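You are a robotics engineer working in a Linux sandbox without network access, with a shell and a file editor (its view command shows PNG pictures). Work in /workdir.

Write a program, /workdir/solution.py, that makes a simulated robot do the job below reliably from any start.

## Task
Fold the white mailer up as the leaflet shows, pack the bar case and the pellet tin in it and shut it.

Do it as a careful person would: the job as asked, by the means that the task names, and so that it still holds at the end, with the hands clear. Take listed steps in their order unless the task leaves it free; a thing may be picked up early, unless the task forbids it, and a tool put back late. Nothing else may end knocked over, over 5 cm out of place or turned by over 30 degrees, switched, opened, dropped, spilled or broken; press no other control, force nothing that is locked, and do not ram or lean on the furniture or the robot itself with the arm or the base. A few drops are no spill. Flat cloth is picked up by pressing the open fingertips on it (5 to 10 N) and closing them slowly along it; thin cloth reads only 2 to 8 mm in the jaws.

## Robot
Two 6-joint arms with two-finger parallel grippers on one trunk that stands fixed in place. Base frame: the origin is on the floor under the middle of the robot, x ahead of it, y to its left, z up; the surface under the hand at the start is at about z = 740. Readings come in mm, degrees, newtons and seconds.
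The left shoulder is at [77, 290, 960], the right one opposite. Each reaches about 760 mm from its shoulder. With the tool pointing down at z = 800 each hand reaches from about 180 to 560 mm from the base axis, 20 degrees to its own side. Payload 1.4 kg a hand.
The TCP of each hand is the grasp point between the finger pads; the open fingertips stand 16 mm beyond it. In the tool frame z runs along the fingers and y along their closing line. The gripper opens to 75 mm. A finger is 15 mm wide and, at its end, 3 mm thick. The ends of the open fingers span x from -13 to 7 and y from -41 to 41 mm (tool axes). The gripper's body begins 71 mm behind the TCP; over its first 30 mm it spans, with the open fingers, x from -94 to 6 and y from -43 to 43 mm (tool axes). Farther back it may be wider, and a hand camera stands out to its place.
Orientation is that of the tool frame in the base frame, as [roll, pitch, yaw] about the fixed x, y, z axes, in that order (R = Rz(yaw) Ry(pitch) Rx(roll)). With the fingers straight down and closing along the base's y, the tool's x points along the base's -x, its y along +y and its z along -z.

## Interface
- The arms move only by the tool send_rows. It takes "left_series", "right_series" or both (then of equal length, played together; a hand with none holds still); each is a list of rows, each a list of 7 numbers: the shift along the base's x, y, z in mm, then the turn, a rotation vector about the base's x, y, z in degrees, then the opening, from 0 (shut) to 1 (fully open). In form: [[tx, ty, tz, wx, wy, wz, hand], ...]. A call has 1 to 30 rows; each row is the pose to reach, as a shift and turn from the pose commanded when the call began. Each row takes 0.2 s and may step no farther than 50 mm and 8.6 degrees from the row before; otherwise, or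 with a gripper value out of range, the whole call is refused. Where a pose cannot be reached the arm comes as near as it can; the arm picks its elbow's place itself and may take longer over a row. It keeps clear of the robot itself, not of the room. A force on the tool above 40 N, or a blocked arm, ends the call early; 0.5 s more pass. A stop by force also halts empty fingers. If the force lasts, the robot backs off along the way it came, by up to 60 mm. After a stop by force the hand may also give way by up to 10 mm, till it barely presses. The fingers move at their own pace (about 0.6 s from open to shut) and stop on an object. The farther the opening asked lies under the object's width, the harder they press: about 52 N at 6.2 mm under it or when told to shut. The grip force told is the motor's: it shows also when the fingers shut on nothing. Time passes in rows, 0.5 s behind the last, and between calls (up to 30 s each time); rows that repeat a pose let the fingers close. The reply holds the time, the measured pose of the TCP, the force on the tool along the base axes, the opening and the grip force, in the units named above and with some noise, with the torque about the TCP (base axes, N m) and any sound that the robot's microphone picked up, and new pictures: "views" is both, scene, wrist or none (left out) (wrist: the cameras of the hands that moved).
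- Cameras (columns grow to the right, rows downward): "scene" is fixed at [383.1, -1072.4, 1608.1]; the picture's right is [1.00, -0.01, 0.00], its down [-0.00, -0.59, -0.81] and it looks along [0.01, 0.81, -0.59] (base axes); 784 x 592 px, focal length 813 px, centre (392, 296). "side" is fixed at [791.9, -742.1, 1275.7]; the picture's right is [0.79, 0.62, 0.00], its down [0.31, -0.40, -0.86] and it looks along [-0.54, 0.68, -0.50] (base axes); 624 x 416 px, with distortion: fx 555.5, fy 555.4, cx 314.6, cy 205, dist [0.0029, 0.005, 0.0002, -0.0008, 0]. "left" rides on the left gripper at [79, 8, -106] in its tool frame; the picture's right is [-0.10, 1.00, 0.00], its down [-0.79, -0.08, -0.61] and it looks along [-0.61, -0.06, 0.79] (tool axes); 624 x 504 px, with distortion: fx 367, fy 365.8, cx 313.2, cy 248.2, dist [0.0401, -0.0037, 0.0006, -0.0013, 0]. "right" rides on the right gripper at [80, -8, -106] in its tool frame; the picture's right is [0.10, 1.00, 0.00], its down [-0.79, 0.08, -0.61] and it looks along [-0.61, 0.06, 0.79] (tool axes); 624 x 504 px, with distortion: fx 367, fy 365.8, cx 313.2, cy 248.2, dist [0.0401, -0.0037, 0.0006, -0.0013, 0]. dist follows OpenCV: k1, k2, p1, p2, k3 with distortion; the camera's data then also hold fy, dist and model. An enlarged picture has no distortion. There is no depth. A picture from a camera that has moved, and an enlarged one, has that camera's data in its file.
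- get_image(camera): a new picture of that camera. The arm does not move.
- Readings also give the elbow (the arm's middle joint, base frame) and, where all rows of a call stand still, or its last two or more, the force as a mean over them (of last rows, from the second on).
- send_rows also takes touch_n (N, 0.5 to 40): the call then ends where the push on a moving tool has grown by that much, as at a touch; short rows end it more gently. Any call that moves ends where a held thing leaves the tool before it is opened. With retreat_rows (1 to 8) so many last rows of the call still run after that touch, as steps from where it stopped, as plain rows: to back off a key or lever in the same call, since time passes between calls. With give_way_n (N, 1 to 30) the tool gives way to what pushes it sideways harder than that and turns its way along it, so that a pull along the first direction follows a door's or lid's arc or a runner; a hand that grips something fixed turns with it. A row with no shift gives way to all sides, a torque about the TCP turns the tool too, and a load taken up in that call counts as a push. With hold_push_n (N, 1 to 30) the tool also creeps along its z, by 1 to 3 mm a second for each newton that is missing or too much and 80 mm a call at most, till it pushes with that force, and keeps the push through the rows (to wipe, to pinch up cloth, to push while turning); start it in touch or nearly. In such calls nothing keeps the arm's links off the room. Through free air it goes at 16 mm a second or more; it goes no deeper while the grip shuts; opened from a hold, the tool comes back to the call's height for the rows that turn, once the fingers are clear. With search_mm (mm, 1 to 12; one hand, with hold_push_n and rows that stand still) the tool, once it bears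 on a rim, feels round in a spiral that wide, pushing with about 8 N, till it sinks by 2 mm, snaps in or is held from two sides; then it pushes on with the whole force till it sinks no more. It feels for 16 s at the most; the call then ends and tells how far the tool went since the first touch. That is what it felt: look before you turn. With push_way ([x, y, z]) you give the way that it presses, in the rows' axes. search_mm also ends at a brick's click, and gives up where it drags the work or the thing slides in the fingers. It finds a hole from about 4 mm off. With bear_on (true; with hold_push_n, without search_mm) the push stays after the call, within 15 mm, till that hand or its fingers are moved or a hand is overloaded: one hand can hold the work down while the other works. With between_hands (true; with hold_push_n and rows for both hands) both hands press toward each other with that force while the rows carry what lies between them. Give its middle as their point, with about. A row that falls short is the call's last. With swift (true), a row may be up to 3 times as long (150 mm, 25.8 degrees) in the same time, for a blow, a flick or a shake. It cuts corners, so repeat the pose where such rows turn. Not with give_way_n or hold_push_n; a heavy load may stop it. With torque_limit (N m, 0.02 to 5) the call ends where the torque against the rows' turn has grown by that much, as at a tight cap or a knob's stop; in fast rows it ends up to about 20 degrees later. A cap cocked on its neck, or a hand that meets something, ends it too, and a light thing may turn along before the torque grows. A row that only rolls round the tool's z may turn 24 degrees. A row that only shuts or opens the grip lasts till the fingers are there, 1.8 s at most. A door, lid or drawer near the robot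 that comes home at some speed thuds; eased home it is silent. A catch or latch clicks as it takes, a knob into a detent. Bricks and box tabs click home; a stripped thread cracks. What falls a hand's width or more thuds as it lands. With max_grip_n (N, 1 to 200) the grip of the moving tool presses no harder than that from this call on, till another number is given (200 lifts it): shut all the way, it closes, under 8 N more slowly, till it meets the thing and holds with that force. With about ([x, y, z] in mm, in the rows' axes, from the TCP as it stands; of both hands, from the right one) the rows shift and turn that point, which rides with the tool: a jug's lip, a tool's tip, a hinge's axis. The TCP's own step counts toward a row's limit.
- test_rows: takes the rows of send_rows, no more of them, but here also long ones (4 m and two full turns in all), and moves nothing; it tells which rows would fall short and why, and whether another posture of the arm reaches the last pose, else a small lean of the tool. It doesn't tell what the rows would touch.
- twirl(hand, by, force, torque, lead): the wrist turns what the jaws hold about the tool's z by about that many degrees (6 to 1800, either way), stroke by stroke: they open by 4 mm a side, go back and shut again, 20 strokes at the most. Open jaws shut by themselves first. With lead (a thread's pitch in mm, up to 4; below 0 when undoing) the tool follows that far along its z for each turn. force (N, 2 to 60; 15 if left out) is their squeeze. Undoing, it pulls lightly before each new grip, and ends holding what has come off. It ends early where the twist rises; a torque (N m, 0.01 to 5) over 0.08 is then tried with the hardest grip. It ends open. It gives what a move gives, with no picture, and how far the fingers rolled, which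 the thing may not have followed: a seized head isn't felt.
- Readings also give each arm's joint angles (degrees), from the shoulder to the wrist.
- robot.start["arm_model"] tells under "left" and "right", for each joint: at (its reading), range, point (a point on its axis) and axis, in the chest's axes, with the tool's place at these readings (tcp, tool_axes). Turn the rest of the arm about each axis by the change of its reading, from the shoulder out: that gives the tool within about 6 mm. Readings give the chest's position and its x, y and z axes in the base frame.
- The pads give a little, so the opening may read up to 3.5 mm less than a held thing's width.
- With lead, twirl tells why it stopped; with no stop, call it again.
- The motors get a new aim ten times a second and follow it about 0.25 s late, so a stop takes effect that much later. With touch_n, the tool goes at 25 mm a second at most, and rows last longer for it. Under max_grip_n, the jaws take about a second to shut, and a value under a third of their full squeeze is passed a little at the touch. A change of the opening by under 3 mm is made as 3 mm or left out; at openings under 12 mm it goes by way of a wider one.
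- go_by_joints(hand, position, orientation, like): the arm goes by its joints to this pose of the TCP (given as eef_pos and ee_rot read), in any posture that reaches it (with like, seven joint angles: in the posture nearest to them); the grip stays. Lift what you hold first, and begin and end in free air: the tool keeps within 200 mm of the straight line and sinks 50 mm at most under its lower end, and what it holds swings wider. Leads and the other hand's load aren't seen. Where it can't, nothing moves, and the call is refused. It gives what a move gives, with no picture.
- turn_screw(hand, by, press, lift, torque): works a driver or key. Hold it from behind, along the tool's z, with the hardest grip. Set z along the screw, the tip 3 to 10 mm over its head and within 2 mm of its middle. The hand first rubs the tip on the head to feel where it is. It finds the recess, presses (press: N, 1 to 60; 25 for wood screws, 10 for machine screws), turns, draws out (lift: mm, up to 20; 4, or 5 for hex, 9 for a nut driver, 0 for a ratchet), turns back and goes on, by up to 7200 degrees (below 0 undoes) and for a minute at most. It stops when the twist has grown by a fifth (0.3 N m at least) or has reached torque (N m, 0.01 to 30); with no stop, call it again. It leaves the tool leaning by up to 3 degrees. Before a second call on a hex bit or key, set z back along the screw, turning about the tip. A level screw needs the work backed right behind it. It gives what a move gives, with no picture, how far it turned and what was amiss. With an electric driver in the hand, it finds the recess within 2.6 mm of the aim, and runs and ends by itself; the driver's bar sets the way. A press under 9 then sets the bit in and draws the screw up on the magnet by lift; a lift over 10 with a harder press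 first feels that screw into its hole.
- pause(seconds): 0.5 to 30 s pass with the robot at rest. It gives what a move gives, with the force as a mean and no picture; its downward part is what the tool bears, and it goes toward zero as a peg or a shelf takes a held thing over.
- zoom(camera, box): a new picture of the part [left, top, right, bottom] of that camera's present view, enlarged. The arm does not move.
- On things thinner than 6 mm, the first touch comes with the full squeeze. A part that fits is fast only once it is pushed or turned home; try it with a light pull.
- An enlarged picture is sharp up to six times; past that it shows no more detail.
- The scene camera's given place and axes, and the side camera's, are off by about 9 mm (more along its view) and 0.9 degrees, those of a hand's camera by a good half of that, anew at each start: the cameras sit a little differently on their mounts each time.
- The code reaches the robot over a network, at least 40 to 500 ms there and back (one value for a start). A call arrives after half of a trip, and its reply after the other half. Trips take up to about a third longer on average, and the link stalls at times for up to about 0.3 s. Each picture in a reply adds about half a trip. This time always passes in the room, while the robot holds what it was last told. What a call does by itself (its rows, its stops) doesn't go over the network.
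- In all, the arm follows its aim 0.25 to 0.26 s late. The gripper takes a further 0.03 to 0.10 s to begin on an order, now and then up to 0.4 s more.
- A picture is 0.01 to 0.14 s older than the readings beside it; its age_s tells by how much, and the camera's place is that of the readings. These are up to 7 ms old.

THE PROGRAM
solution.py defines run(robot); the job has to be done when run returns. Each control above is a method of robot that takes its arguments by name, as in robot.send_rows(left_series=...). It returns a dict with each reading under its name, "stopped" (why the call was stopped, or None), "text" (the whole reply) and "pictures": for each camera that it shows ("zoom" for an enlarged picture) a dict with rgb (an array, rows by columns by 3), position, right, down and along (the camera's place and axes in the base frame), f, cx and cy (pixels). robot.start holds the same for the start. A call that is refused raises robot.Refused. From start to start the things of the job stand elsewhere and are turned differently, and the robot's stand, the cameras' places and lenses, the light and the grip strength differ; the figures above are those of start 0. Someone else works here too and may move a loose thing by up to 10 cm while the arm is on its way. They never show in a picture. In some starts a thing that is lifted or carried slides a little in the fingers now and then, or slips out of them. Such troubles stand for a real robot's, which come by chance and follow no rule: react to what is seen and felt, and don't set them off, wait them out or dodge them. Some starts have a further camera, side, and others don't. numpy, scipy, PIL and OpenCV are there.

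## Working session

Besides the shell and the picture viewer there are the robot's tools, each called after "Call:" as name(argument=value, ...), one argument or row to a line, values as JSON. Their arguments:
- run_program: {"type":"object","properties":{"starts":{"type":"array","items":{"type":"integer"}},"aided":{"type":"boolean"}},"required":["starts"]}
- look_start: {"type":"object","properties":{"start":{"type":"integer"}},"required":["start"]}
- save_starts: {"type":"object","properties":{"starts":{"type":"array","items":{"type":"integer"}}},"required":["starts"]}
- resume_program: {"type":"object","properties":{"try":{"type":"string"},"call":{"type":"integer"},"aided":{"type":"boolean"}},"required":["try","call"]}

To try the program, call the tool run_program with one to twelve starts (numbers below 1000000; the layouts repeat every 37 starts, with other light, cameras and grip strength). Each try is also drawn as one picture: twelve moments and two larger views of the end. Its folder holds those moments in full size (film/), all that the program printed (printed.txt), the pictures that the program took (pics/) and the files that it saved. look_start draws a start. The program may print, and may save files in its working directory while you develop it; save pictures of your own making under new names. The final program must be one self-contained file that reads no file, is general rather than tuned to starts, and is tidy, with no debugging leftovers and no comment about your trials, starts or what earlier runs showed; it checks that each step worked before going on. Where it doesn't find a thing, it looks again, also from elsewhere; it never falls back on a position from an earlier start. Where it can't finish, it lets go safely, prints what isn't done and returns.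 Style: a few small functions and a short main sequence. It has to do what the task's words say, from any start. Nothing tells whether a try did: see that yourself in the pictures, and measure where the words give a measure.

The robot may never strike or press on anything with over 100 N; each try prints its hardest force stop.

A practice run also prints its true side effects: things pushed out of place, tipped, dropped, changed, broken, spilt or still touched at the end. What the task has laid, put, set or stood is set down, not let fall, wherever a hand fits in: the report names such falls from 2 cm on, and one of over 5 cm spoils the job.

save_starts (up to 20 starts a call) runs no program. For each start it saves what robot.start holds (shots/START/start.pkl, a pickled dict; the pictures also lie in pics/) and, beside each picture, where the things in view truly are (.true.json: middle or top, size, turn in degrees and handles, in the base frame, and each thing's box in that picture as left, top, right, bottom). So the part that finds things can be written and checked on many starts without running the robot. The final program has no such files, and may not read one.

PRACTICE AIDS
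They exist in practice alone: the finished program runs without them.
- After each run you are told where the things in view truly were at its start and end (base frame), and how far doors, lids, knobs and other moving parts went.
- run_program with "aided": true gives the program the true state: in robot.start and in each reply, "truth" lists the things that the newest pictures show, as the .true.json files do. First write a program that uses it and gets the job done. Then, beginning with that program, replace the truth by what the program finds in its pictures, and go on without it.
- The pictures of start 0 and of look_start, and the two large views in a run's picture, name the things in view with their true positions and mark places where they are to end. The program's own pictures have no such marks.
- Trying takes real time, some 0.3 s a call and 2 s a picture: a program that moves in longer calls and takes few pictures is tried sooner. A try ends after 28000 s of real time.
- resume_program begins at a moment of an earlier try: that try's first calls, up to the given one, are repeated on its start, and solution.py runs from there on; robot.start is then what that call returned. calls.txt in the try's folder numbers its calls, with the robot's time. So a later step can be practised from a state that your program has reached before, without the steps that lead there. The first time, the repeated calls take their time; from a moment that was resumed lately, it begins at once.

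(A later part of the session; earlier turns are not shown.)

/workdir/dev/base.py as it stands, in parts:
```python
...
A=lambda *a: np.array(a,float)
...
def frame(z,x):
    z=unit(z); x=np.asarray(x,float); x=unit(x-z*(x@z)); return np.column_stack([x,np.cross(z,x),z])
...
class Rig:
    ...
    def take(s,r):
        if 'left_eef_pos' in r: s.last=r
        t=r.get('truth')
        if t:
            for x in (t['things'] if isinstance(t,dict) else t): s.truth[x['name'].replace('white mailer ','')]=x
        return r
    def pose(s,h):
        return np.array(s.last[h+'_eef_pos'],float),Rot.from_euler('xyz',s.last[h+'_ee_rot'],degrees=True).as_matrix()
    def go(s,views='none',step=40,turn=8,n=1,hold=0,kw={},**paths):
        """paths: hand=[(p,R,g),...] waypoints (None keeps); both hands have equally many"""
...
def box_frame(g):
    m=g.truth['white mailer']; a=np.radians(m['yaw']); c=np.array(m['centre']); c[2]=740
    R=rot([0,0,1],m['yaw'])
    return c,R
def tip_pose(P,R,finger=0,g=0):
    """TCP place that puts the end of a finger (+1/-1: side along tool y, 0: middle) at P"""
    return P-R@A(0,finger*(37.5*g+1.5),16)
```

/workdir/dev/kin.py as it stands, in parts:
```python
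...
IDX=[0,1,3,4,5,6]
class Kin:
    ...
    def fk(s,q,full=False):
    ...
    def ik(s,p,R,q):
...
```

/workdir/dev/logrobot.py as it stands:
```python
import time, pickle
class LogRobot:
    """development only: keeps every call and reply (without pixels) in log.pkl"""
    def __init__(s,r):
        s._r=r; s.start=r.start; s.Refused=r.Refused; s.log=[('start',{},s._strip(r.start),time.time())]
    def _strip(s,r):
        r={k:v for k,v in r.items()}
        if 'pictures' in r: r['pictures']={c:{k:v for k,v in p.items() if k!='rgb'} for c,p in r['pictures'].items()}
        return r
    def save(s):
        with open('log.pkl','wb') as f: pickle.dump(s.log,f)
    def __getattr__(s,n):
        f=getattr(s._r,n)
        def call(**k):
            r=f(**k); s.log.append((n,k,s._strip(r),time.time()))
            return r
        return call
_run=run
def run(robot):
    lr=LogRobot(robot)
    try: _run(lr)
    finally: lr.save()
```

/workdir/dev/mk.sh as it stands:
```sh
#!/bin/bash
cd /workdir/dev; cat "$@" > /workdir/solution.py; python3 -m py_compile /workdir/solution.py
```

View /tmp/m.png

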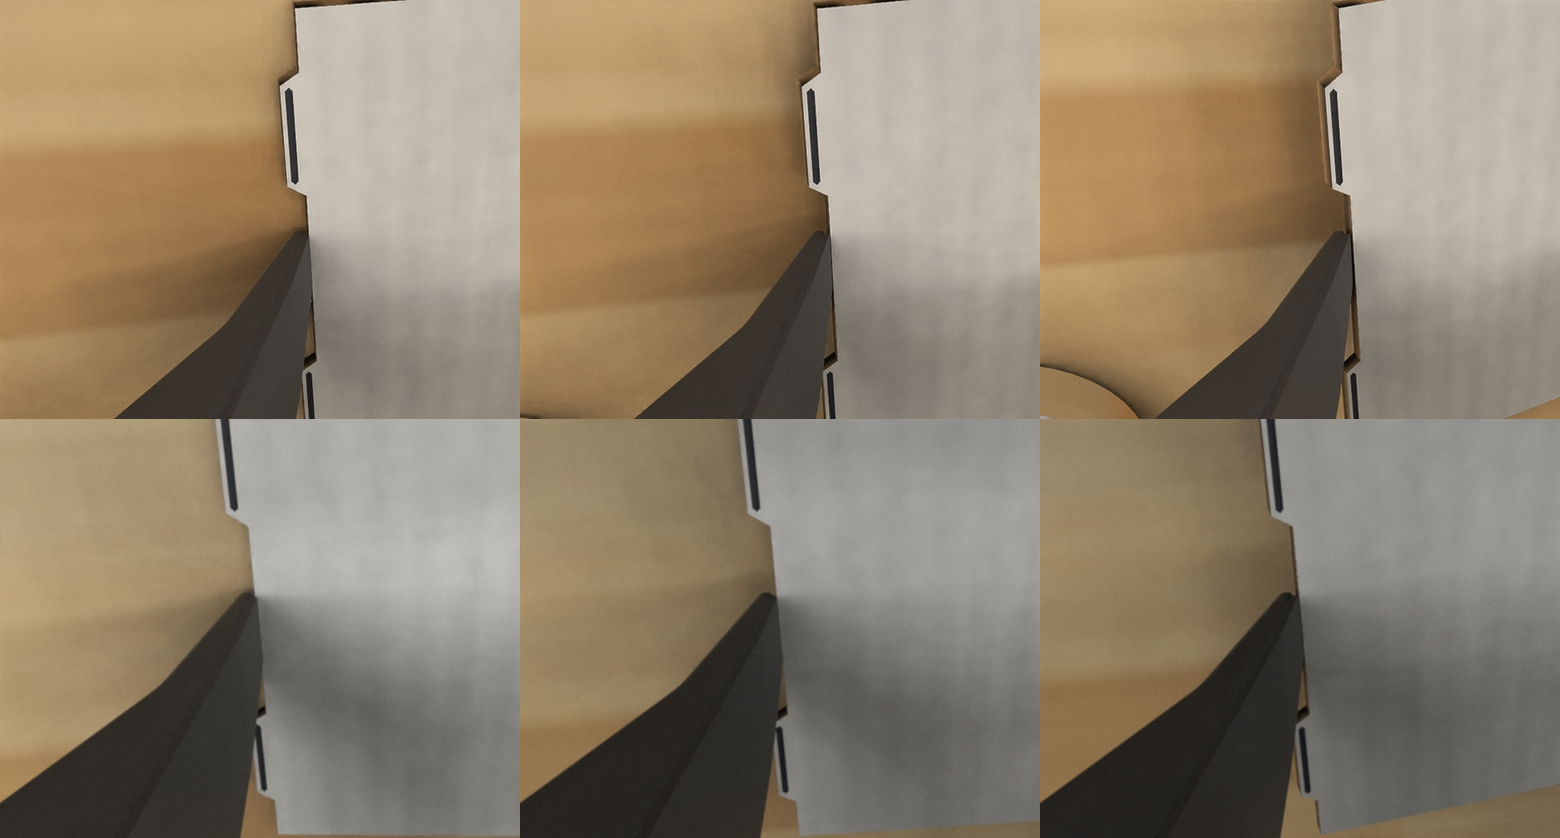

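```bash
cd /workdir/dev && cat > e6.py <<'E'
KP=A(70,70,70,12,10,10)
def run(robot):
    g=Rig(robot); kin={h:Kin(robot.start['arm_model'][h]) for h in('left','right')}
    c,B=box_frame(g); W=lambda x,y,z: c+B@A(x,y,z)
    X,Y,Z=B.T
    v={324:'ear',421:'front',345:'side'}[int(c[0])]
    TIP={'left':A(0,0,16),'right':A(-1,-38.5,16)}
    names={'ear':['right back ear','back wall'],'front':['front wall'],'side':['right outer wall','right wall top','right inner wall']}[v]
    def st(tag,cam=None):
        if cam: g.take(robot.get_image(camera=cam))
        m=g.truth['white mailer']; p,R=g.pose('right'); tip=p+R@TIP['right']-H; F=A(*g.last.get('right_mean force',g.last['right_ft_force']))
        print(tag,[g.truth[k]['now'] for k in names],m['centre'][:2],m['tilt'],'tip',A(np.hypot(tip@out,tip@Z),np.degrees(np.arctan2(tip@Z,tip@out))),'F',A(F@out,F@Z))
    def T(h,P,R,F=(0,0,0)):
        q,e=kin[h].ik(P-R@TIP[h],R,np.array(g.last[h+'_joint angles'])[IDX])
        if e>1: print('ik',e,q)
        p,_,J,_,_=kin[h].fk(q,True); F=np.asarray(F,float); J[:3]/=1000
        tau=J.T@np.r_[F,np.cross((P-p)/1000,F)]
        p,R=kin[h].fk(q+np.degrees(tau/KP)); return (p,R,1 if h=='right' else 0)
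    RL=frame(-Z+0.6*X,-Y)
    if v=='ear': H,out,L,hold,Fr=W(95,79,1.5),X,50,W(-50,80,0),7; RR=frame(-Z-0.3*out,-Y)
    if v=='side': H,out,L,hold,Fr=W(162,0,1.5),X,63,W(-10,0,0),7; RR=frame(-Z-0.3*out,-Y)
    if v=='front': H,out,L,hold,Fr=W(50,-54,1.5),-Y,61,W(-60,0,0),12; RR=frame(-Z-0.3*out,X); TIP['right']=A(-1,38.5,16)
    E=H+out*(L+6)-Z*1.5
    g.go(left=[T('left',hold+Z*50,RL)],right=[T('right',E+Z*50,RR)])
    g.take(robot.get_image(camera='right'))
    g.go(left=[T('left',hold+Z*3,RL,-(Fr+6)*Z)],right=[T('right',E,RR,-3*Z)],step=16)
    p,R=g.pose('right'); dz=(p+R@TIP['right'])[2]-740
    st('down')
    arc=lambda a,r=L:H+dz*Z-1.5*Z+r*(out*np.cos(np.radians(a))+Z*np.sin(np.radians(a)))
    rad=lambda a:-(out*np.cos(np.radians(a))+Z*np.sin(np.radians(a)))
    g.go(right=[T('right',arc(0,L+6),RR,-Z*0.5),T('right',arc(0),RR,(Fr+1)*rad(0)-Z*1.5)],step=5); st('pushed')
    Ft=Fr*0.2
    for a in(10,20,30,45,60,75,90):
        g.go(right=[T('right',arc(a),RR,Fr*rad(a)+Ft*min(1,a/20)*rad(a-90))],step=3); st(f'arc{a}')
        if a in(30,60): g.take(robot.zoom(camera='right',box=[100,110,320,290] if v!='front' else [320,110,540,290]))
    g.go(right=[T('right',arc(90,L+20),RR)],step=10); st('free','right')
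    g.take(robot.pause(seconds=2)); st('later')
E
./mk.sh base.py kin.py e6.py logrobot.py
```

```text
(no output)
```

Call:
run_program(
  starts=[13,18,24],
  aided=true,
)

```text
start 13: the program ran to its end; ended at 21 s after 16 calls; force stops 0; side effects: sample mailer back is still touched; picture: runs/009_start13/film.png
truly, at the start (base frame, mm): white mailer middle [324.0, 10.0, 741.0], turned -97.0 degrees; bar case middle [430.0, 322.0, 748.0], turned -153.0 degrees; white mailer inside top [328.0, 10.0, 743.0], turned -97.0 degrees; pellet tin middle [478.0, -222.0, 748.0], turned -60.0 degrees; white mailer right front ear middle [226.0, -97.0, 741.0], turned to -0.0 degrees (shut 90.0, open 0.0); white mailer right outer wall middle [308.0, -118.0, 741.0], turned to -0.0 degrees (shut 90.0, open 0.0); white mailer right wall top middle [304.0, -151.0, 741.0], turned to 0.0 degrees (shut 90.0, open 0.0); white mailer front wall middle [240.0, 21.0, 741.0], turned to 0.0 degrees (shut 90.0, open 0.0); white mailer right inner wall middle [299.0, -184.0, 741.0], turned to 0.0 degrees (shut 90.0, open 0.0); white mailer right back ear middle [391.0, -118.0, 741.0], turned to 0.0 degrees (shut 90.0, open 0.0); white mailer back wall middle [408.0, 0.0, 741.0], turned to -0.0 degrees (shut 90.0, open 0.0); white mailer left front ear middle [256.0, 138.0, 741.0], turned to -0.0 degrees (shut 90.0, open 0.0); white mailer right lid wing middle [477.0, -119.0, 741.0], turned to 0.0 degrees (shut 90.0, open 0.0); white mailer left outer wall middle [339.0, 138.0, 741.0], turned to -0.0 degrees (shut 90.0, open 0.0); white mailer lid middle [490.0, -10.0, 741.0], turned to -0.0 degrees (shut 90.0, open 0.0); white mailer left back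 ear middle [421.0, 118.0, 741.0], turned to 0.0 degrees (shut 90.0, open 0.0)
truly, at the end (base frame, mm): white mailer middle [324.0, 10.0, 742.0], turned -97.0 degrees; bar case middle [430.0, 322.0, 748.0], turned -153.0 degrees; white mailer inside top [328.0, 10.0, 743.0], turned -97.0 degrees; pellet tin middle [478.0, -222.0, 748.0], turned -60.0 degrees; white mailer left back ear middle [421.0, 118.0, 742.0], turned to 0.0 degrees (shut 90.0, open 0.0); white mailer back wall middle [408.0, 0.0, 741.0], turned to -0.0 degrees (shut 90.0, open 0.0); white mailer left outer wall middle [339.0, 138.0, 742.0], turned to 0.0 degrees (shut 90.0, open 0.0); white mailer right back ear middle [391.0, -118.0, 744.0], turned to 5.9 degrees (shut 90.0, open 0.0); white mailer left lid wing middle [504.0, 98.0, 742.0], turned to 0.0 degrees (shut 90.0, open 0.0); white mailer left wall top middle [344.0, 172.0, 742.0], turned to -0.0 degrees (shut 90.0, open 0.0); white mailer lid middle [490.0, -10.0, 741.0], turned to 0.0 degrees (shut 90.0, open 0.0); white mailer right outer wall middle [308.0, -118.0, 742.0], turned to -0.0 degrees (shut 90.0, open 0.0); white mailer right lid wing middle [477.0, -119.0, 742.0], turned to 0.0 degrees (shut 90.0, open 0.0); white mailer left inner wall middle [348.0, 205.0, 742.0], turned to -0.0 degrees (shut 90.0, open 0.0); white mailer right wall top middle [304.0, -151.0, 742.0], turned to -0.0 degrees (shut 90.0, open 0.0); white mailer left front ear middle [256.0, 138.0, 742.0], turned to -0.0 degrees (shut 90.0, open 0.0)
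truly, parts that move: white mailer right front ear turns from 90 (shut) to 0 (open) degrees: -0 at the start, -0 to -0 on the way, -0 at the end; white mailer right outer wall turns from 90 (shut) to 0 (open) degrees: -0 at the start, -0 to -0 on the way, -0 at the end; white mailer right wall top turns from 90 (shut) to 0 (open) degrees: 0 at the start, 0 to 0 on the way, -0 at the end; white mailer front wall turns from 90 (shut) to 0 (open) degrees: 0 at the start, 0 to 0 on the way, 0 at the end; white mailer right inner wall turns from 90 (shut) to 0 (open) degrees: 0 at the start, 0 to 0 on the way, -0 at the end; white mailer right back ear turns from 90 (shut) to 0 (open) degrees: 0 at the start, 0 to 23.4 on the way, 5.9 at the end; white mailer back wall turns from 90 (shut) to 0 (open) degrees: -0 at the start, -0 to -0 on the way, -0 at the end; white mailer left front ear turns from 90 (shut) to 0 (open) degrees: -0 at the start, -0 to -0 on the way, -0 at the end
down [0.0, -0.0] [324.0, 10.0] 0 tip [58.  -1.7] F [-0.3  4.9]
pushed [0.8, -0.0] [324.0, 10.0] 0 tip [47.3  0.5] F [8.8 0. ]
arc10 [4.4, -0.0] [324.0, 10.0] 0 tip [47.6  4.4] F [ 6.3 -2.1]
arc20 [14.0, -0.0] [324.0, 10.0] 0 tip [47.7 14.7] F [ 6.9 -0.5]
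arc30 [23.4, -0.0] [324.0, 10.0] 0 tip [47.8 23.9] F [6.6 0.7]
arc45 [5.9, -0.0] [324.0, 10.0] 0 tip [33.3 66.3] F [ 1.  -0.1]
arc60 [5.9, -0.0] [324.0, 10.0] 0 tip [36.6 78.2] F [0.7 0.6]
arc75 [5.9, -0.0] [324.0, 10.0] 0 tip [36.5 82.4] F [0.4 0.8]
arc90 [5.9, -0.0] [324.0, 10.0] 0 tip [33.  84.3] F [ 0.1 -0.6]
free [5.9, -0.0] [324.0, 10.0] 0 tip [65.7 89.1] F [-0.8 -0.5]
later [5.9, -0.0] [324.0, 10.0] 0 tip [65.6 89.1] F [-0.  -0.2]

start 18: the program ran to its end; ended at 25 s after 16 calls; force stops 0; side effects: sample mailer is still touched; picture: runs/009_start18/film.png
truly, at the start (base frame, mm): white mailer middle [421.0, 50.0, 741.0], turned -91.0 degrees; bar case middle [316.0, 280.0, 748.0], turned 22.0 degrees; white mailer inside top [425.0, 50.0, 743.0], turned -91.0 degrees; pellet tin middle [334.0, -201.0, 748.0], turned -62.0 degrees; white mailer left front ear middle [340.0, 170.0, 741.0], turned to -0.0 degrees (shut 90.0, open 0.0); white mailer front wall middle [337.0, 51.0, 741.0], turned to 0.0 degrees (shut 90.0, open 0.0); white mailer left outer wall middle [423.0, 179.0, 741.0], turned to -0.0 degrees (shut 90.0, open 0.0); white mailer left wall top middle [423.0, 213.0, 741.0], turned to 0.0 degrees (shut 90.0, open 0.0); white mailer left inner wall middle [424.0, 246.0, 741.0], turned to 0.0 degrees (shut 90.0, open 0.0); white mailer left back ear middle [506.0, 168.0, 741.0], turned to 0.0 degrees (shut 90.0, open 0.0); white mailer right front ear middle [337.0, -67.0, 741.0], turned to -0.0 degrees (shut 90.0, open 0.0); white mailer back wall middle [506.0, 49.0, 741.0], turned to -0.0 degrees (shut 90.0, open 0.0); white mailer right inner wall middle [419.0, -146.0, 741.0], turned to 0.0 degrees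 (shut 90.0, open 0.0); white mailer right outer wall middle [420.0, -79.0, 741.0], turned to -0.0 degrees (shut 90.0, open 0.0); white mailer left lid wing middle [591.0, 158.0, 741.0], turned to 0.0 degrees (shut 90.0, open 0.0); white mailer right wall top middle [420.0, -113.0, 741.0], turned to 0.0 degrees (shut 90.0, open 0.0)
truly, at the end (base frame, mm): white mailer middle [425.0, 50.0, 741.0], turned -89.0 degrees; bar case middle [316.0, 280.0, 748.0], turned 22.0 degrees; white mailer inside top [429.0, 50.0, 743.0], turned -89.0 degrees; pellet tin middle [334.0, -201.0, 748.0], turned -62.0 degrees; white mailer left outer wall middle [423.0, 179.0, 741.0], turned to 0.0 degrees (shut 90.0, open 0.0); white mailer left front ear middle [340.0, 167.0, 742.0], turned to 0.0 degrees (shut 90.0, open 0.0); white mailer left wall top middle [422.0, 213.0, 742.0], turned to -0.0 degrees (shut 90.0, open 0.0); white mailer left back ear middle [506.0, 170.0, 742.0], turned to 0.0 degrees (shut 90.0, open 0.0); white mailer front wall middle [341.0, 48.0, 742.0], turned to 0.0 degrees (shut 90.0, open 0.0); white mailer left inner wall middle [421.0, 246.0, 742.0], turned to -0.0 degrees (shut 90.0, open 0.0); white mailer back wall middle [510.0, 51.0, 742.0], turned to 0.0 degrees (shut 90.0, open 0.0); white mailer right outer wall middle [428.0, -79.0, 742.0], turned to 0.1 degrees (shut 90.0, open 0.0); white mailer right front ear middle [344.0, -71.0, 742.0], turned to 0.0 degrees (shut 90.0, open 0.0); white mailer right wall top middle [428.0, -113.0, 742.0], turned to 0.0 degrees (shut 90.0, open 0.0); white mailer right back ear middle [511.0, -67.0, 742.0], turned to 0.0 degrees (shut 90.0, open 0.0); white mailer right inner wall middle [429.0, -146.0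, 742.0], turned to 0.0 degrees (shut 90.0, open 0.0)
truly, parts that move: white mailer left front ear turns from 90 (shut) to 0 (open) degrees: -0 at the start, -0 to -0 on the way, 0 at the end; white mailer front wall turns from 90 (shut) to 0 (open) degrees: 0 at the start, 0 to 0 on the way, 0 at the end; white mailer left outer wall turns from 90 (shut) to 0 (open) degrees: -0 at the start, -0 to -0 on the way, 0 at the end; white mailer left wall top turns from 90 (shut) to 0 (open) degrees: 0 at the start, 0 to 0 on the way, -0 at the end; white mailer left inner wall turns from 90 (shut) to 0 (open) degrees: 0 at the start, 0 to 0 on the way, -0 at the end; white mailer left back ear turns from 90 (shut) to 0 (open) degrees: 0 at the start, 0 to 0 on the way, 0 at the end; white mailer right front ear turns from 90 (shut) to 0 (open) degrees: -0 at the start, -0 to -0 on the way, 0 at the end; white mailer back wall turns from 90 (shut) to 0 (open) degrees: -0 at the start, -0 to -0 on the way, 0 at the end
down [0.0] [421.0, 50.0] 0 tip [70.9 -1.5] F [1.9 6.3]
pushed [0.0] [425.0, 50.0] 0 tip [ 25.3 119.6] F [0.9 0.6]
arc10 [0.0] [425.0, 50.0] 0 tip [ 31.1 110.3] F [-0.4 -0.1]
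arc20 [0.0] [425.0, 50.0] 0 tip [ 38.  107.7] F [ 0.4 -0.6]
arc30 [0.0] [425.0, 50.0] 0 tip [ 38.9 104.4] F [ 0.4 -0.8]
arc45 [0.0] [425.0, 50.0] 0 tip [ 42.9 100.7] F [ 1.8 -0.1]
arc60 [0.0] [425.0, 50.0] 0 tip [40.1 96.1] F [ 1.1 -0.1]
arc75 [0.0] [425.0, 50.0] 0 tip [33.1 89. ] F [1.7 0.2]
arc90 [0.0] [425.0, 50.0] 0 tip [27.  75.8] F [0.8 0. ]
free [0.0] [425.0, 50.0] 0 tip [75.7 89.7] F [ 0.  -0.6]
later [0.0] [425.0, 50.0] 0 tip [75.9 89.6] F [-0.2 -0.2]

start 24: the program ran to its end; ended at 20 s after 16 calls; force stops 0; side effects: sample mailer is still touched; picture: runs/009_start24/film.png
truly, at the start (base frame, mm): white mailer middle [345.0, -67.0, 741.0], turned -90.0 degrees; bar case middle [478.0, 192.0, 748.0], turned -89.0 degrees; white mailer inside top [349.0, -66.0, 743.0], turned -90.0 degrees; pellet tin middle [399.0, -358.0, 748.0], turned -109.0 degrees; white mailer left front ear middle [261.0, 51.0, 741.0], turned to -0.0 degrees (shut 90.0, open 0.0); white mailer right inner wall middle [347.0, -263.0, 741.0], turned to 0.0 degrees (shut 90.0, open 0.0); white mailer right wall top middle [346.0, -229.0, 741.0], turned to 0.0 degrees (shut 90.0, open 0.0); white mailer right outer wall middle [346.0, -196.0, 741.0], turned to -0.0 degrees (shut 90.0, open 0.0); white mailer left outer wall middle [344.0, 62.0, 741.0], turned to -0.0 degrees (shut 90.0, open 0.0); white mailer left wall top middle [344.0, 96.0, 741.0], turned to 0.0 degrees (shut 90.0, open 0.0); white mailer right back ear middle [429.0, -185.0, 741.0], turned to 0.0 degrees (shut 90.0, open 0.0); white mailer left inner wall middle [343.0, 130.0, 741.0], turned to 0.0 degrees (shut 90.0, open 0.0); white mailer front wall middle [261.0, -67.0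, 741.0], turned to 0.0 degrees (shut 90.0, open 0.0); white mailer right front ear middle [263.0, -186.0, 741.0], turned to -0.0 degrees (shut 90.0, open 0.0); white mailer right lid wing middle [514.0, -175.0, 741.0], turned to 0.0 degrees (shut 90.0, open 0.0); white mailer left back ear middle [427.0, 53.0, 741.0], turned to 0.0 degrees (shut 90.0, open 0.0)
truly, at the end (base frame, mm): white mailer middle [345.0, -67.0, 741.0], turned -90.0 degrees; bar case middle [478.0, 192.0, 748.0], turned -89.0 degrees; white mailer inside top [349.0, -67.0, 743.0], turned -90.0 degrees; pellet tin middle [399.0, -358.0, 748.0], turned -109.0 degrees; white mailer left outer wall middle [344.0, 62.0, 741.0], turned to 0.0 degrees (shut 90.0, open 0.0); white mailer front wall middle [261.0, -67.0, 741.0], turned to 0.0 degrees (shut 90.0, open 0.0); white mailer back wall middle [430.0, -66.0, 741.0], turned to 0.0 degrees (shut 90.0, open 0.0); white mailer right inner wall middle [347.0, -257.0, 759.0], turned to 31.0 degrees (shut 90.0, open 0.0); white mailer right outer wall middle [346.0, -196.0, 741.0], turned to -0.0 degrees (shut 90.0, open 0.0); white mailer right wall top middle [346.0, -229.0, 742.0], turned to 3.2 degrees (shut 90.0, open 0.0); white mailer left front ear middle [261.0, 51.0, 741.0], turned to 0.0 degrees (shut 90.0, open 0.0); white mailer left back ear middle [427.0, 53.0, 741.0], turned to 0.0 degrees (shut 90.0, open 0.0); white mailer left wall top middle [344.0, 96.0, 741.0], turned to -0.0 degrees (shut 90.0, open 0.0); white mailer right front ear middle [263.0, -186.0, 742.0], turned to 0.0 degrees (shut 90.0, open 0.0); white mailer right back ear middle [429.0, -185.0, 741.0], turned to 0.0 degrees (shut 90.0, open 0.0); white mailer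 left inner wall middle [343.0, 130.0, 741.0], turned to -0.0 degrees (shut 90.0, open 0.0)
truly, parts that move: white mailer left front ear turns from 90 (shut) to 0 (open) degrees: -0 at the start, -0 to -0 on the way, 0 at the end; white mailer right inner wall turns from 90 (shut) to 0 (open) degrees: 0 at the start, 0 to 67.1 on the way, 31 at the end; white mailer right wall top turns from 90 (shut) to 0 (open) degrees: 0 at the start, 0 to 16.7 on the way, 3.2 at the end; white mailer right outer wall turns from 90 (shut) to 0 (open) degrees: -0 at the start, -0 to 2.2 on the way, -0 at the end; white mailer left outer wall turns from 90 (shut) to 0 (open) degrees: -0 at the start, -0 to -0 on the way, 0 at the end; white mailer left wall top turns from 90 (shut) to 0 (open) degrees: 0 at the start, 0 to 0 on the way, -0 at the end; white mailer right back ear turns from 90 (shut) to 0 (open) degrees: 0 at the start, 0 to 0 on the way, 0 at the end; white mailer left inner wall turns from 90 (shut) to 0 (open) degrees: 0 at the start, 0 to 0 on the way, -0 at the end
down [0.0, -0.0, -0.0] [345.0, -67.0] 0 tip [69.5 -1.9] F [1.2 6.4]
pushed [0.0, -0.0, -0.0] [345.0, -67.0] 0 tip [58.  -1.3] F [8.  3.4]
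arc10 [2.0, 1.3, 1.1] [345.0, -67.0] 0 tip [58.7  5.7] F [ 6.5 -0.4]
arc20 [2.2, 5.8, 5.5] [345.0, -67.0] 0 tip [59.4 15.5] F [6.5 0.5]
arc30 [0.5, 11.9, 11.9] [345.0, -67.0] 0 tip [59.  25.1] F [6.8 0.7]
arc45 [-0.0, 16.5, 20.3] [345.0, -67.0] 0 tip [59.3 37.4] F [6.9 2.1]
arc60 [-0.0, 16.7, 35.1] [345.0, -67.0] 0 tip [59.3 52.1] F [5.3 3.1]
arc75 [-0.0, 13.8, 48.5] [345.0, -67.0] 0 tip [59.  62.3] F [5.7 5.6]
arc90 [-0.0, 9.8, 67.1] [345.0, -67.0] 0 tip [58.7 76.2] F [3.4 7.4]
free [-0.0, 3.2, 31.0] [345.0, -67.0] 0 tip [78.1 88.1] F [ 0.2 -0.3]
later [-0.0, 3.2, 31.0] [345.0, -67.0] 0 tip [78.  88.2] F [ 0.1 -0.3]
```

```bash
cd /workdir/dev && tail -2 ../runs/009_start24/calls.txt && cat > e7.py <<'E'
def run(robot):
    g=Rig(robot)
    c,B=box_frame(g); W=lambda x,y,z: c+B@A(x,y,z)
    X,Y,Z=B.T
    names=['right outer wall','right wall top','right inner wall']
    def st(tag,cam=None):
        if cam: g.take(robot.get_image(camera=cam))
        m=g.truth['white mailer']; p,R=g.pose('right'); tip=B.T@(p+R@A(0,0,16)-c); F=A(*g.last.get('right_mean force',g.last['right_ft_force']))
        print(tag,[g.truth[k]['now'] for k in names],m['centre'][:2],m['tilt'],'tip',tip,'F',B.T@F)
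    RR=frame(-Z-0.6*X,-Y)
    T=lambda x,z,R=RR:(tip_pose(W(x,0,z),R),R,0)
    def arc(h,r,a): return T(h+r*np.cos(np.radians(a)),r*np.sin(np.radians(a))+3)
    g.go(right=[T(235,70),T(235,8),T(200,8)],step=25)
    for top in(105,140,185):
        g.go(right=[arc(164,42,a) for a in range(25,top+1,20)]+[arc(164,42,top)],hold=2); st(f'in{top}')
        if top==185:
            g.go(right=[T(115,-8)],hold=3); st('pressed','scene')
        g.go(right=[arc(164,42,a) for a in range(top-25,15,-25)]+[arc(164,42,15)]); st('free')
    g.take(robot.pause(seconds=4)); st('later','scene')
E
./mk.sh base.py kin.py e7.py logrobot.py
```

```text
15 17.3 s get_image
16 19.9 s pause
```

Call:
resume_program(
  try="009_start24",
  call=16,
  aided=true,
)

```text
start 24: the program ran to its end; ended at 41 s after 11 calls; force stops 0; side effects: sample mailer is still touched; picture: runs/010_start24/film.png
truly, at the start (base frame, mm): white mailer middle [345.0, -67.0, 741.0], turned -90.0 degrees; bar case middle [478.0, 192.0, 748.0], turned -89.0 degrees; white mailer inside top [349.0, -66.0, 743.0], turned -90.0 degrees; pellet tin middle [399.0, -358.0, 748.0], turned -109.0 degrees; white mailer left front ear middle [261.0, 51.0, 741.0], turned to -0.0 degrees (shut 90.0, open 0.0); white mailer right inner wall middle [347.0, -263.0, 741.0], turned to 0.0 degrees (shut 90.0, open 0.0); white mailer right wall top middle [346.0, -229.0, 741.0], turned to 0.0 degrees (shut 90.0, open 0.0); white mailer right outer wall middle [346.0, -196.0, 741.0], turned to -0.0 degrees (shut 90.0, open 0.0); white mailer left outer wall middle [344.0, 62.0, 741.0], turned to -0.0 degrees (shut 90.0, open 0.0); white mailer left wall top middle [344.0, 96.0, 741.0],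 turned to 0.0 degrees (shut 90.0, open 0.0); white mailer right back ear middle [429.0, -185.0, 741.0], turned to 0.0 degrees (shut 90.0, open 0.0); white mailer left inner wall middle [343.0, 130.0, 741.0], turned to 0.0 degrees (shut 90.0, open 0.0); white mailer front wall middle [261.0, -67.0, 741.0], turned to 0.0 degrees (shut 90.0, open 0.0); white mailer right front ear middle [263.0, -186.0, 741.0], turned to -0.0 degrees (shut 90.0, open 0.0); white mailer right lid wing middle [514.0, -175.0, 741.0], turned to 0.0 degrees (shut 90.0, open 0.0); white mailer left back ear middle [427.0, 53.0, 741.0], turned to 0.0 degrees (shut 90.0, open 0.0)
truly, at the end (base frame, mm): white mailer middle [345.0, -67.0, 741.0], turned -90.0 degrees; bar case middle [478.0, 192.0, 748.0], turned -89.0 degrees; white mailer inside top [349.0, -67.0, 743.0], turned -90.0 degrees; pellet tin middle [399.0, -358.0, 748.0], turned -109.0 degrees; white mailer right inner wall middle [346.0, -229.0, 773.0], turned to 86.2 degrees (shut 90.0, open 0.0); white mailer right wall top middle [346.0, -229.0, 742.0], turned to 10.9 degrees (shut 90.0, open 0.0); white mailer right outer wall middle [346.0, -196.0, 741.0], turned to -0.0 degrees (shut 90.0, open 0.0); white mailer left outer wall middle [344.0, 62.0, 741.0], turned to 0.0 degrees (shut 90.0, open 0.0); white mailer front wall middle [261.0, -67.0, 742.0], turned to 0.0 degrees (shut 90.0, open 0.0); white mailer back wall middle [430.0, -66.0, 741.0], turned to 0.0 degrees (shut 90.0, open 0.0); white mailer left front ear middle [261.0, 51.0, 742.0], turned to 0.0 degrees (shut 90.0, open 0.0); white mailer left back ear middle [427.0, 53.0, 741.0], turned to 0.0 degrees (shut 90.0, open 0.0); white mailer left wall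 top middle [344.0, 96.0, 741.0], turned to -0.0 degrees (shut 90.0, open 0.0); white mailer right front ear middle [263.0, -186.0, 742.0], turned to -0.0 degrees (shut 90.0, open 0.0); white mailer right back ear middle [429.0, -185.0, 741.0], turned to 0.0 degrees (shut 90.0, open 0.0); white mailer left inner wall middle [343.0, 129.0, 741.0], turned to -0.0 degrees (shut 90.0, open 0.0)
truly, parts that move: white mailer left front ear turns from 90 (shut) to 0 (open) degrees: -0 at the start, -0 to -0 on the way, 0 at the end; white mailer right inner wall turns from 90 (shut) to 0 (open) degrees: 0 at the start, 0 to 154.1 on the way, 86.2 at the end; white mailer right wall top turns from 90 (shut) to 0 (open) degrees: 0 at the start, 0 to 25.9 on the way, 10.9 at the end; white mailer right outer wall turns from 90 (shut) to 0 (open) degrees: -0 at the start, -0 to 9.8 on the way, -0 at the end; white mailer left outer wall turns from 90 (shut) to 0 (open) degrees: -0 at the start, -0 to -0 on the way, 0 at the end; white mailer left wall top turns from 90 (shut) to 0 (open) degrees: 0 at the start, 0 to 0 on the way, -0 at the end; white mailer right back ear turns from 90 (shut) to 0 (open) degrees: 0 at the start, 0 to 0 on the way, 0 at the end; white mailer left inner wall turns from 90 (shut) to 0 (open) degrees: 0 at the start, 0 to 0 on the way, -0 at the end
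in105 [9.8, 16.5, 77.3] [345.0, -67.0] 0 tip [157.5   0.9  45.5] F [2.5 0.6 0.8]
free [0.7, 5.4, 39.9] [345.0, -67.0] 0 tip [201.7  -2.3  17.4] F [-0.2 -0.3 -0.3]
in140 [4.9, 15.1, 122.2] [345.0, -67.0] 0 tip [134.9   0.5  34.4] F [ 2.  -0.2  1.3]
free [0.8, 5.1, 61.9] [345.0, -67.0] 0 tip [201.9  -2.6  17.9] F [-0.4 -0.5 -0.1]
in185 [-0.0, 25.8, 154.1] [345.0, -67.0] 0 tip [122.2   0.1   8. ] F [1.8 0.1 3.7]
pressed [-0.0, 25.9, 154.1] [345.0, -67.0] 0 tip [117.3   0.6   8. ] F [ 4.2 -1.1  7.5]
free [-0.0, 10.9, 86.2] [345.0, -67.0] 0 tip [200.3  -2.6  19.7] F [ 0.3 -0.5 -0.6]
later [-0.0, 10.9, 86.2] [345.0, -67.0] 0 tip [200.4  -2.5  19.7] F [-0.3 -0.4  0.3]
```

```bash
cd /workdir/dev && tail -1 ../runs/010_start24/calls.txt && cat > e8.py <<'E'
def run(robot):
    g=Rig(robot)
    c,B=box_frame(g); W=lambda x,y,z: c+B@A(x,y,z)
    X,Y,Z=B.T
    names=['right outer wall','right wall top','right inner wall']
    def st(tag,cam=None):
        if cam: g.take(robot.get_image(camera=cam))
        m=g.truth['white mailer']; p,R=g.pose('right'); tip=B.T@(p+R@A(0,0,16)-c); F=A(*g.last.get('right_mean force',g.last['right_ft_force']))
        print(tag,[g.truth[k]['now'] for k in names],m['centre'][:2],m['tilt'],'tip',tip,'F',B.T@F,g.last['right_gripper_width'],g.last.get('sound',''))
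    RR=frame(-Z-0.6*X,-Y); RV=frame(-Z,-Y)
    T=lambda x,z,R=RR:(tip_pose(W(x,0,z),R),R,0)
    def arc(h,r,a,R=RR): return T(h+r*np.cos(np.radians(a)),r*np.sin(np.radians(a))+3,R)
    g.go(right=[T(200,85,RV),T(135,85,RV),T(140,45,RV)]+[arc(164,45,a,RV) for a in(90,65,40,25)],hold=2); st('reverse')
    g.go(right=[arc(164,45,a,RV) for a in(50,75,100)]+[T(150,85,RV)]); st('free')
    g.go(right=[T(235,80),T(235,10),T(185,8),T(165,20),T(150,25),T(125,35),T(100,42)],step=20,hold=2); st('outer up')
    g.take(robot.pause(seconds=10)); st('held')
    g.go(right=[T(130,30),T(150,12),T(190,12)],step=20); st('free','scene')
    # wrap: lower finger at (x,z), tool tilt t, opening w
    def Wp(x,z,t,w):
        R=frame(-Z*np.cos(np.radians(t))-X*np.sin(np.radians(t)),-Y)
        return (W(x,0,z)-R@A(0,-w/2,16),R,w/75)
    g.go(right=[Wp(230,30,45,70),Wp(150,35,45,70),Wp(100,38,45,70)],step=20); st('wrap1','scene')
    g.go(right=[Wp(100,35,25,55),Wp(100,25,10,45)],step=20,turn=5); st('wrap2','scene')
    g.go(right=[Wp(100,15,0,30)],n=4); st('wrap3','right')
    for w in(20,14,8,0):
        r=g.go(right=[Wp(100 if w>10 else 95+w/2,15,0,w)],n=2,hold=1); st(f'w{w}')
        print([l for l in r['text'].split('\n') if not l.startswith(('left','right','chest','clock'))])
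    g.go(right=[Wp(110,15,0,35),Wp(110,80,0,35)],n=2); st('free','right'); st('free','scene')
E
./mk.sh base.py kin.py e8.py logrobot.py
```

```text
27 41.3 s get_image
```

Call:
resume_program(
  try="010_start24",
  call=27,
  aided=true,
)

```text
start 24: the program ran to its end; ended at 77 s after 19 calls; force stops 0; side effects: sample mailer is still touched; picture: runs/011_start24/film.png
truly, at the start (base frame, mm): white mailer middle [345.0, -67.0, 741.0], turned -90.0 degrees; bar case middle [478.0, 192.0, 748.0], turned -89.0 degrees; white mailer inside top [349.0, -66.0, 743.0], turned -90.0 degrees; pellet tin middle [399.0, -358.0, 748.0], turned -109.0 degrees; white mailer left front ear middle [261.0, 51.0, 741.0], turned to -0.0 degrees (shut 90.0, open 0.0); white mailer right inner wall middle [347.0, -263.0, 741.0], turned to 0.0 degrees (shut 90.0, open 0.0); white mailer right wall top middle [346.0, -229.0, 741.0], turned to 0.0 degrees (shut 90.0, open 0.0); white mailer right outer wall middle [346.0, -196.0, 741.0], turned to -0.0 degrees (shut 90.0, open 0.0); white mailer left outer wall middle [344.0, 62.0, 741.0], turned to -0.0 degrees (shut 90.0, open 0.0); white mailer left wall top middle [344.0, 96.0, 741.0], turned to 0.0 degrees (shut 90.0, open 0.0); white mailer right back ear middle [429.0, -185.0, 741.0], turned to 0.0 degrees (shut 90.0, open 0.0); white mailer left inner wall middle [343.0, 130.0, 741.0], turned to 0.0 degrees (shut 90.0, open 0.0); white mailer front wall middle [261.0, -67.0, 741.0], turned to 0.0 degrees (shut 90.0, open 0.0); white mailer right front ear middle [263.0, -186.0, 741.0], turned to -0.0 degrees (shut 90.0, open 0.0); white mailer right lid wing middle [514.0, -175.0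, 741.0], turned to 0.0 degrees (shut 90.0, open 0.0); white mailer left back ear middle [427.0, 53.0, 741.0], turned to 0.0 degrees (shut 90.0, open 0.0)
truly, at the end (base frame, mm): white mailer middle [345.0, -67.0, 741.0], turned -89.0 degrees; bar case middle [478.0, 192.0, 748.0], turned -89.0 degrees; white mailer inside top [349.0, -67.0, 743.0], turned -89.0 degrees; pellet tin middle [399.0, -358.0, 748.0], turned -109.0 degrees; white mailer left outer wall middle [344.0, 62.0, 742.0], turned to 0.0 degrees (shut 90.0, open 0.0); white mailer front wall middle [261.0, -68.0, 742.0], turned to 0.0 degrees (shut 90.0, open 0.0); white mailer right outer wall middle [347.0, -196.0, 741.0], turned to -0.0 degrees (shut 90.0, open 0.0); white mailer right inner wall middle [347.0, -244.0, 771.0], turned to 58.3 degrees (shut 90.0, open 0.0); white mailer back wall middle [430.0, -66.0, 741.0], turned to -0.0 degrees (shut 90.0, open 0.0); white mailer left front ear middle [261.0, 51.0, 742.0], turned to 0.0 degrees (shut 90.0, open 0.0); white mailer right wall top middle [347.0, -230.0, 742.0], turned to 9.9 degrees (shut 90.0, open 0.0); white mailer left back ear middle [427.0, 52.0, 742.0], turned to 0.0 degrees (shut 90.0, open 0.0); white mailer left wall top middle [344.0, 96.0, 742.0], turned to -0.0 degrees (shut 90.0, open 0.0); white mailer right back ear middle [430.0, -185.0, 742.0], turned to 0.0 degrees (shut 90.0, open 0.0); white mailer right front ear middle [263.0, -187.0, 742.0], turned to -0.0 degrees (shut 90.0, open 0.0); white mailer left inner wall middle [343.0, 129.0, 742.0], turned to -0.0 degrees (shut 90.0, open 0.0)
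truly, parts that move: white mailer left front ear turns from 90 (shut) to 0 (open) degrees: -0 at the start, -0 to -0 on the way, 0 at the end; white mailer right inner wall turns from 90 (shut) to 0 (open) degrees: 0 at the start, 0 to 154.1 on the way, 58.3 at the end; white mailer right wall top turns from 90 (shut) to 0 (open) degrees: 0 at the start, 0 to 25.9 on the way, 9.9 at the end; white mailer right outer wall turns from 90 (shut) to 0 (open) degrees: -0 at the start, -0 to 9.8 on the way, -0 at the end; white mailer left outer wall turns from 90 (shut) to 0 (open) degrees: -0 at the start, -0 to -0 on the way, 0 at the end; white mailer left wall top turns from 90 (shut) to 0 (open) degrees: 0 at the start, 0 to 0 on the way, -0 at the end; white mailer right back ear turns from 90 (shut) to 0 (open) degrees: 0 at the start, 0 to 0 on the way, 0 at the end; white mailer left inner wall turns from 90 (shut) to 0 (open) degrees: 0 at the start, 0 to 0 on the way, -0 at the end
reverse [-0.0, 2.9, 24.6] [345.0, -67.0] 0 tip [203.    4.5  23.2] F [-0.8  0.3  0.8] 0.0 
free [-0.0, 7.1, 52.9] [345.0, -67.0] 0 tip [151.6   0.6  80.2] F [ 0.3  0.1 -0.8] 0.0 
outer up [0.6, 9.9, 71.5] [345.0, -67.0] 0 tip [104.8   1.9  38.4] F [ 0.3  0.7 -0.4] 0.0 
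held [0.6, 9.9, 71.1] [345.0, -67.0] 0 tip [104.5   1.6  38.4] F [ 0.2  0.4 -0.2] 0.0 
free [-0.0, 2.1, 21.5] [345.0, -67.0] 0 tip [185.3   1.4  14.6] F [-1.3 -1.   2.3] 0.0 
wrap1 [-0.0, 17.3, 130.6] [345.0, -67.0] 0 tip [79.6  2.2 58.3] F [0.4 0.7 0.9] 70.0 
wrap2 [-0.0, 9.9, 58.3] [345.0, -67.0] 0 tip [79.9  2.6 28.5] F [-0.2 -0.4  0.4] 44.9 
wrap3 [-0.0, 9.9, 58.3] [345.0, -67.0] 0 tip [86.6  2.2 13.8] F [ 0.7 -0.6 -0.1] 30.0 
w20 [-0.0, 9.9, 58.3] [345.0, -67.0] 0 tip [89.8  2.4 12.8] F [-0.9  0.1  0.1] 19.8 
[]
w14 [-0.0, 9.9, 58.3] [345.0, -67.0] 0 tip [94.1  0.5 11.2] F [ 0.2  0.4 -0.1] 13.9 
[]
w8 [-0.0, 9.9, 58.3] [345.0, -67.0] 0 tip [95.7  0.4 11.4] F [-0.4 -0.4  0.3] 8.6 
[]
w0 [-0.0, 9.9, 58.3] [345.0, -67.0] 0 tip [96.3  1.  12. ] F [ 0.1 -0.2 -0.3] 0.0 
[]
free [-0.0, 9.9, 58.3] [345.0, -67.0] 0 tip [94.4  0.7 74.8] F [-0.2 -0.5 -0.2] 35.0 
free [-0.0, 9.9, 58.3] [345.0, -67.0] 0 tip [94.4  0.7 74.8] F [-0.2 -0.5 -0.2] 35.0
```

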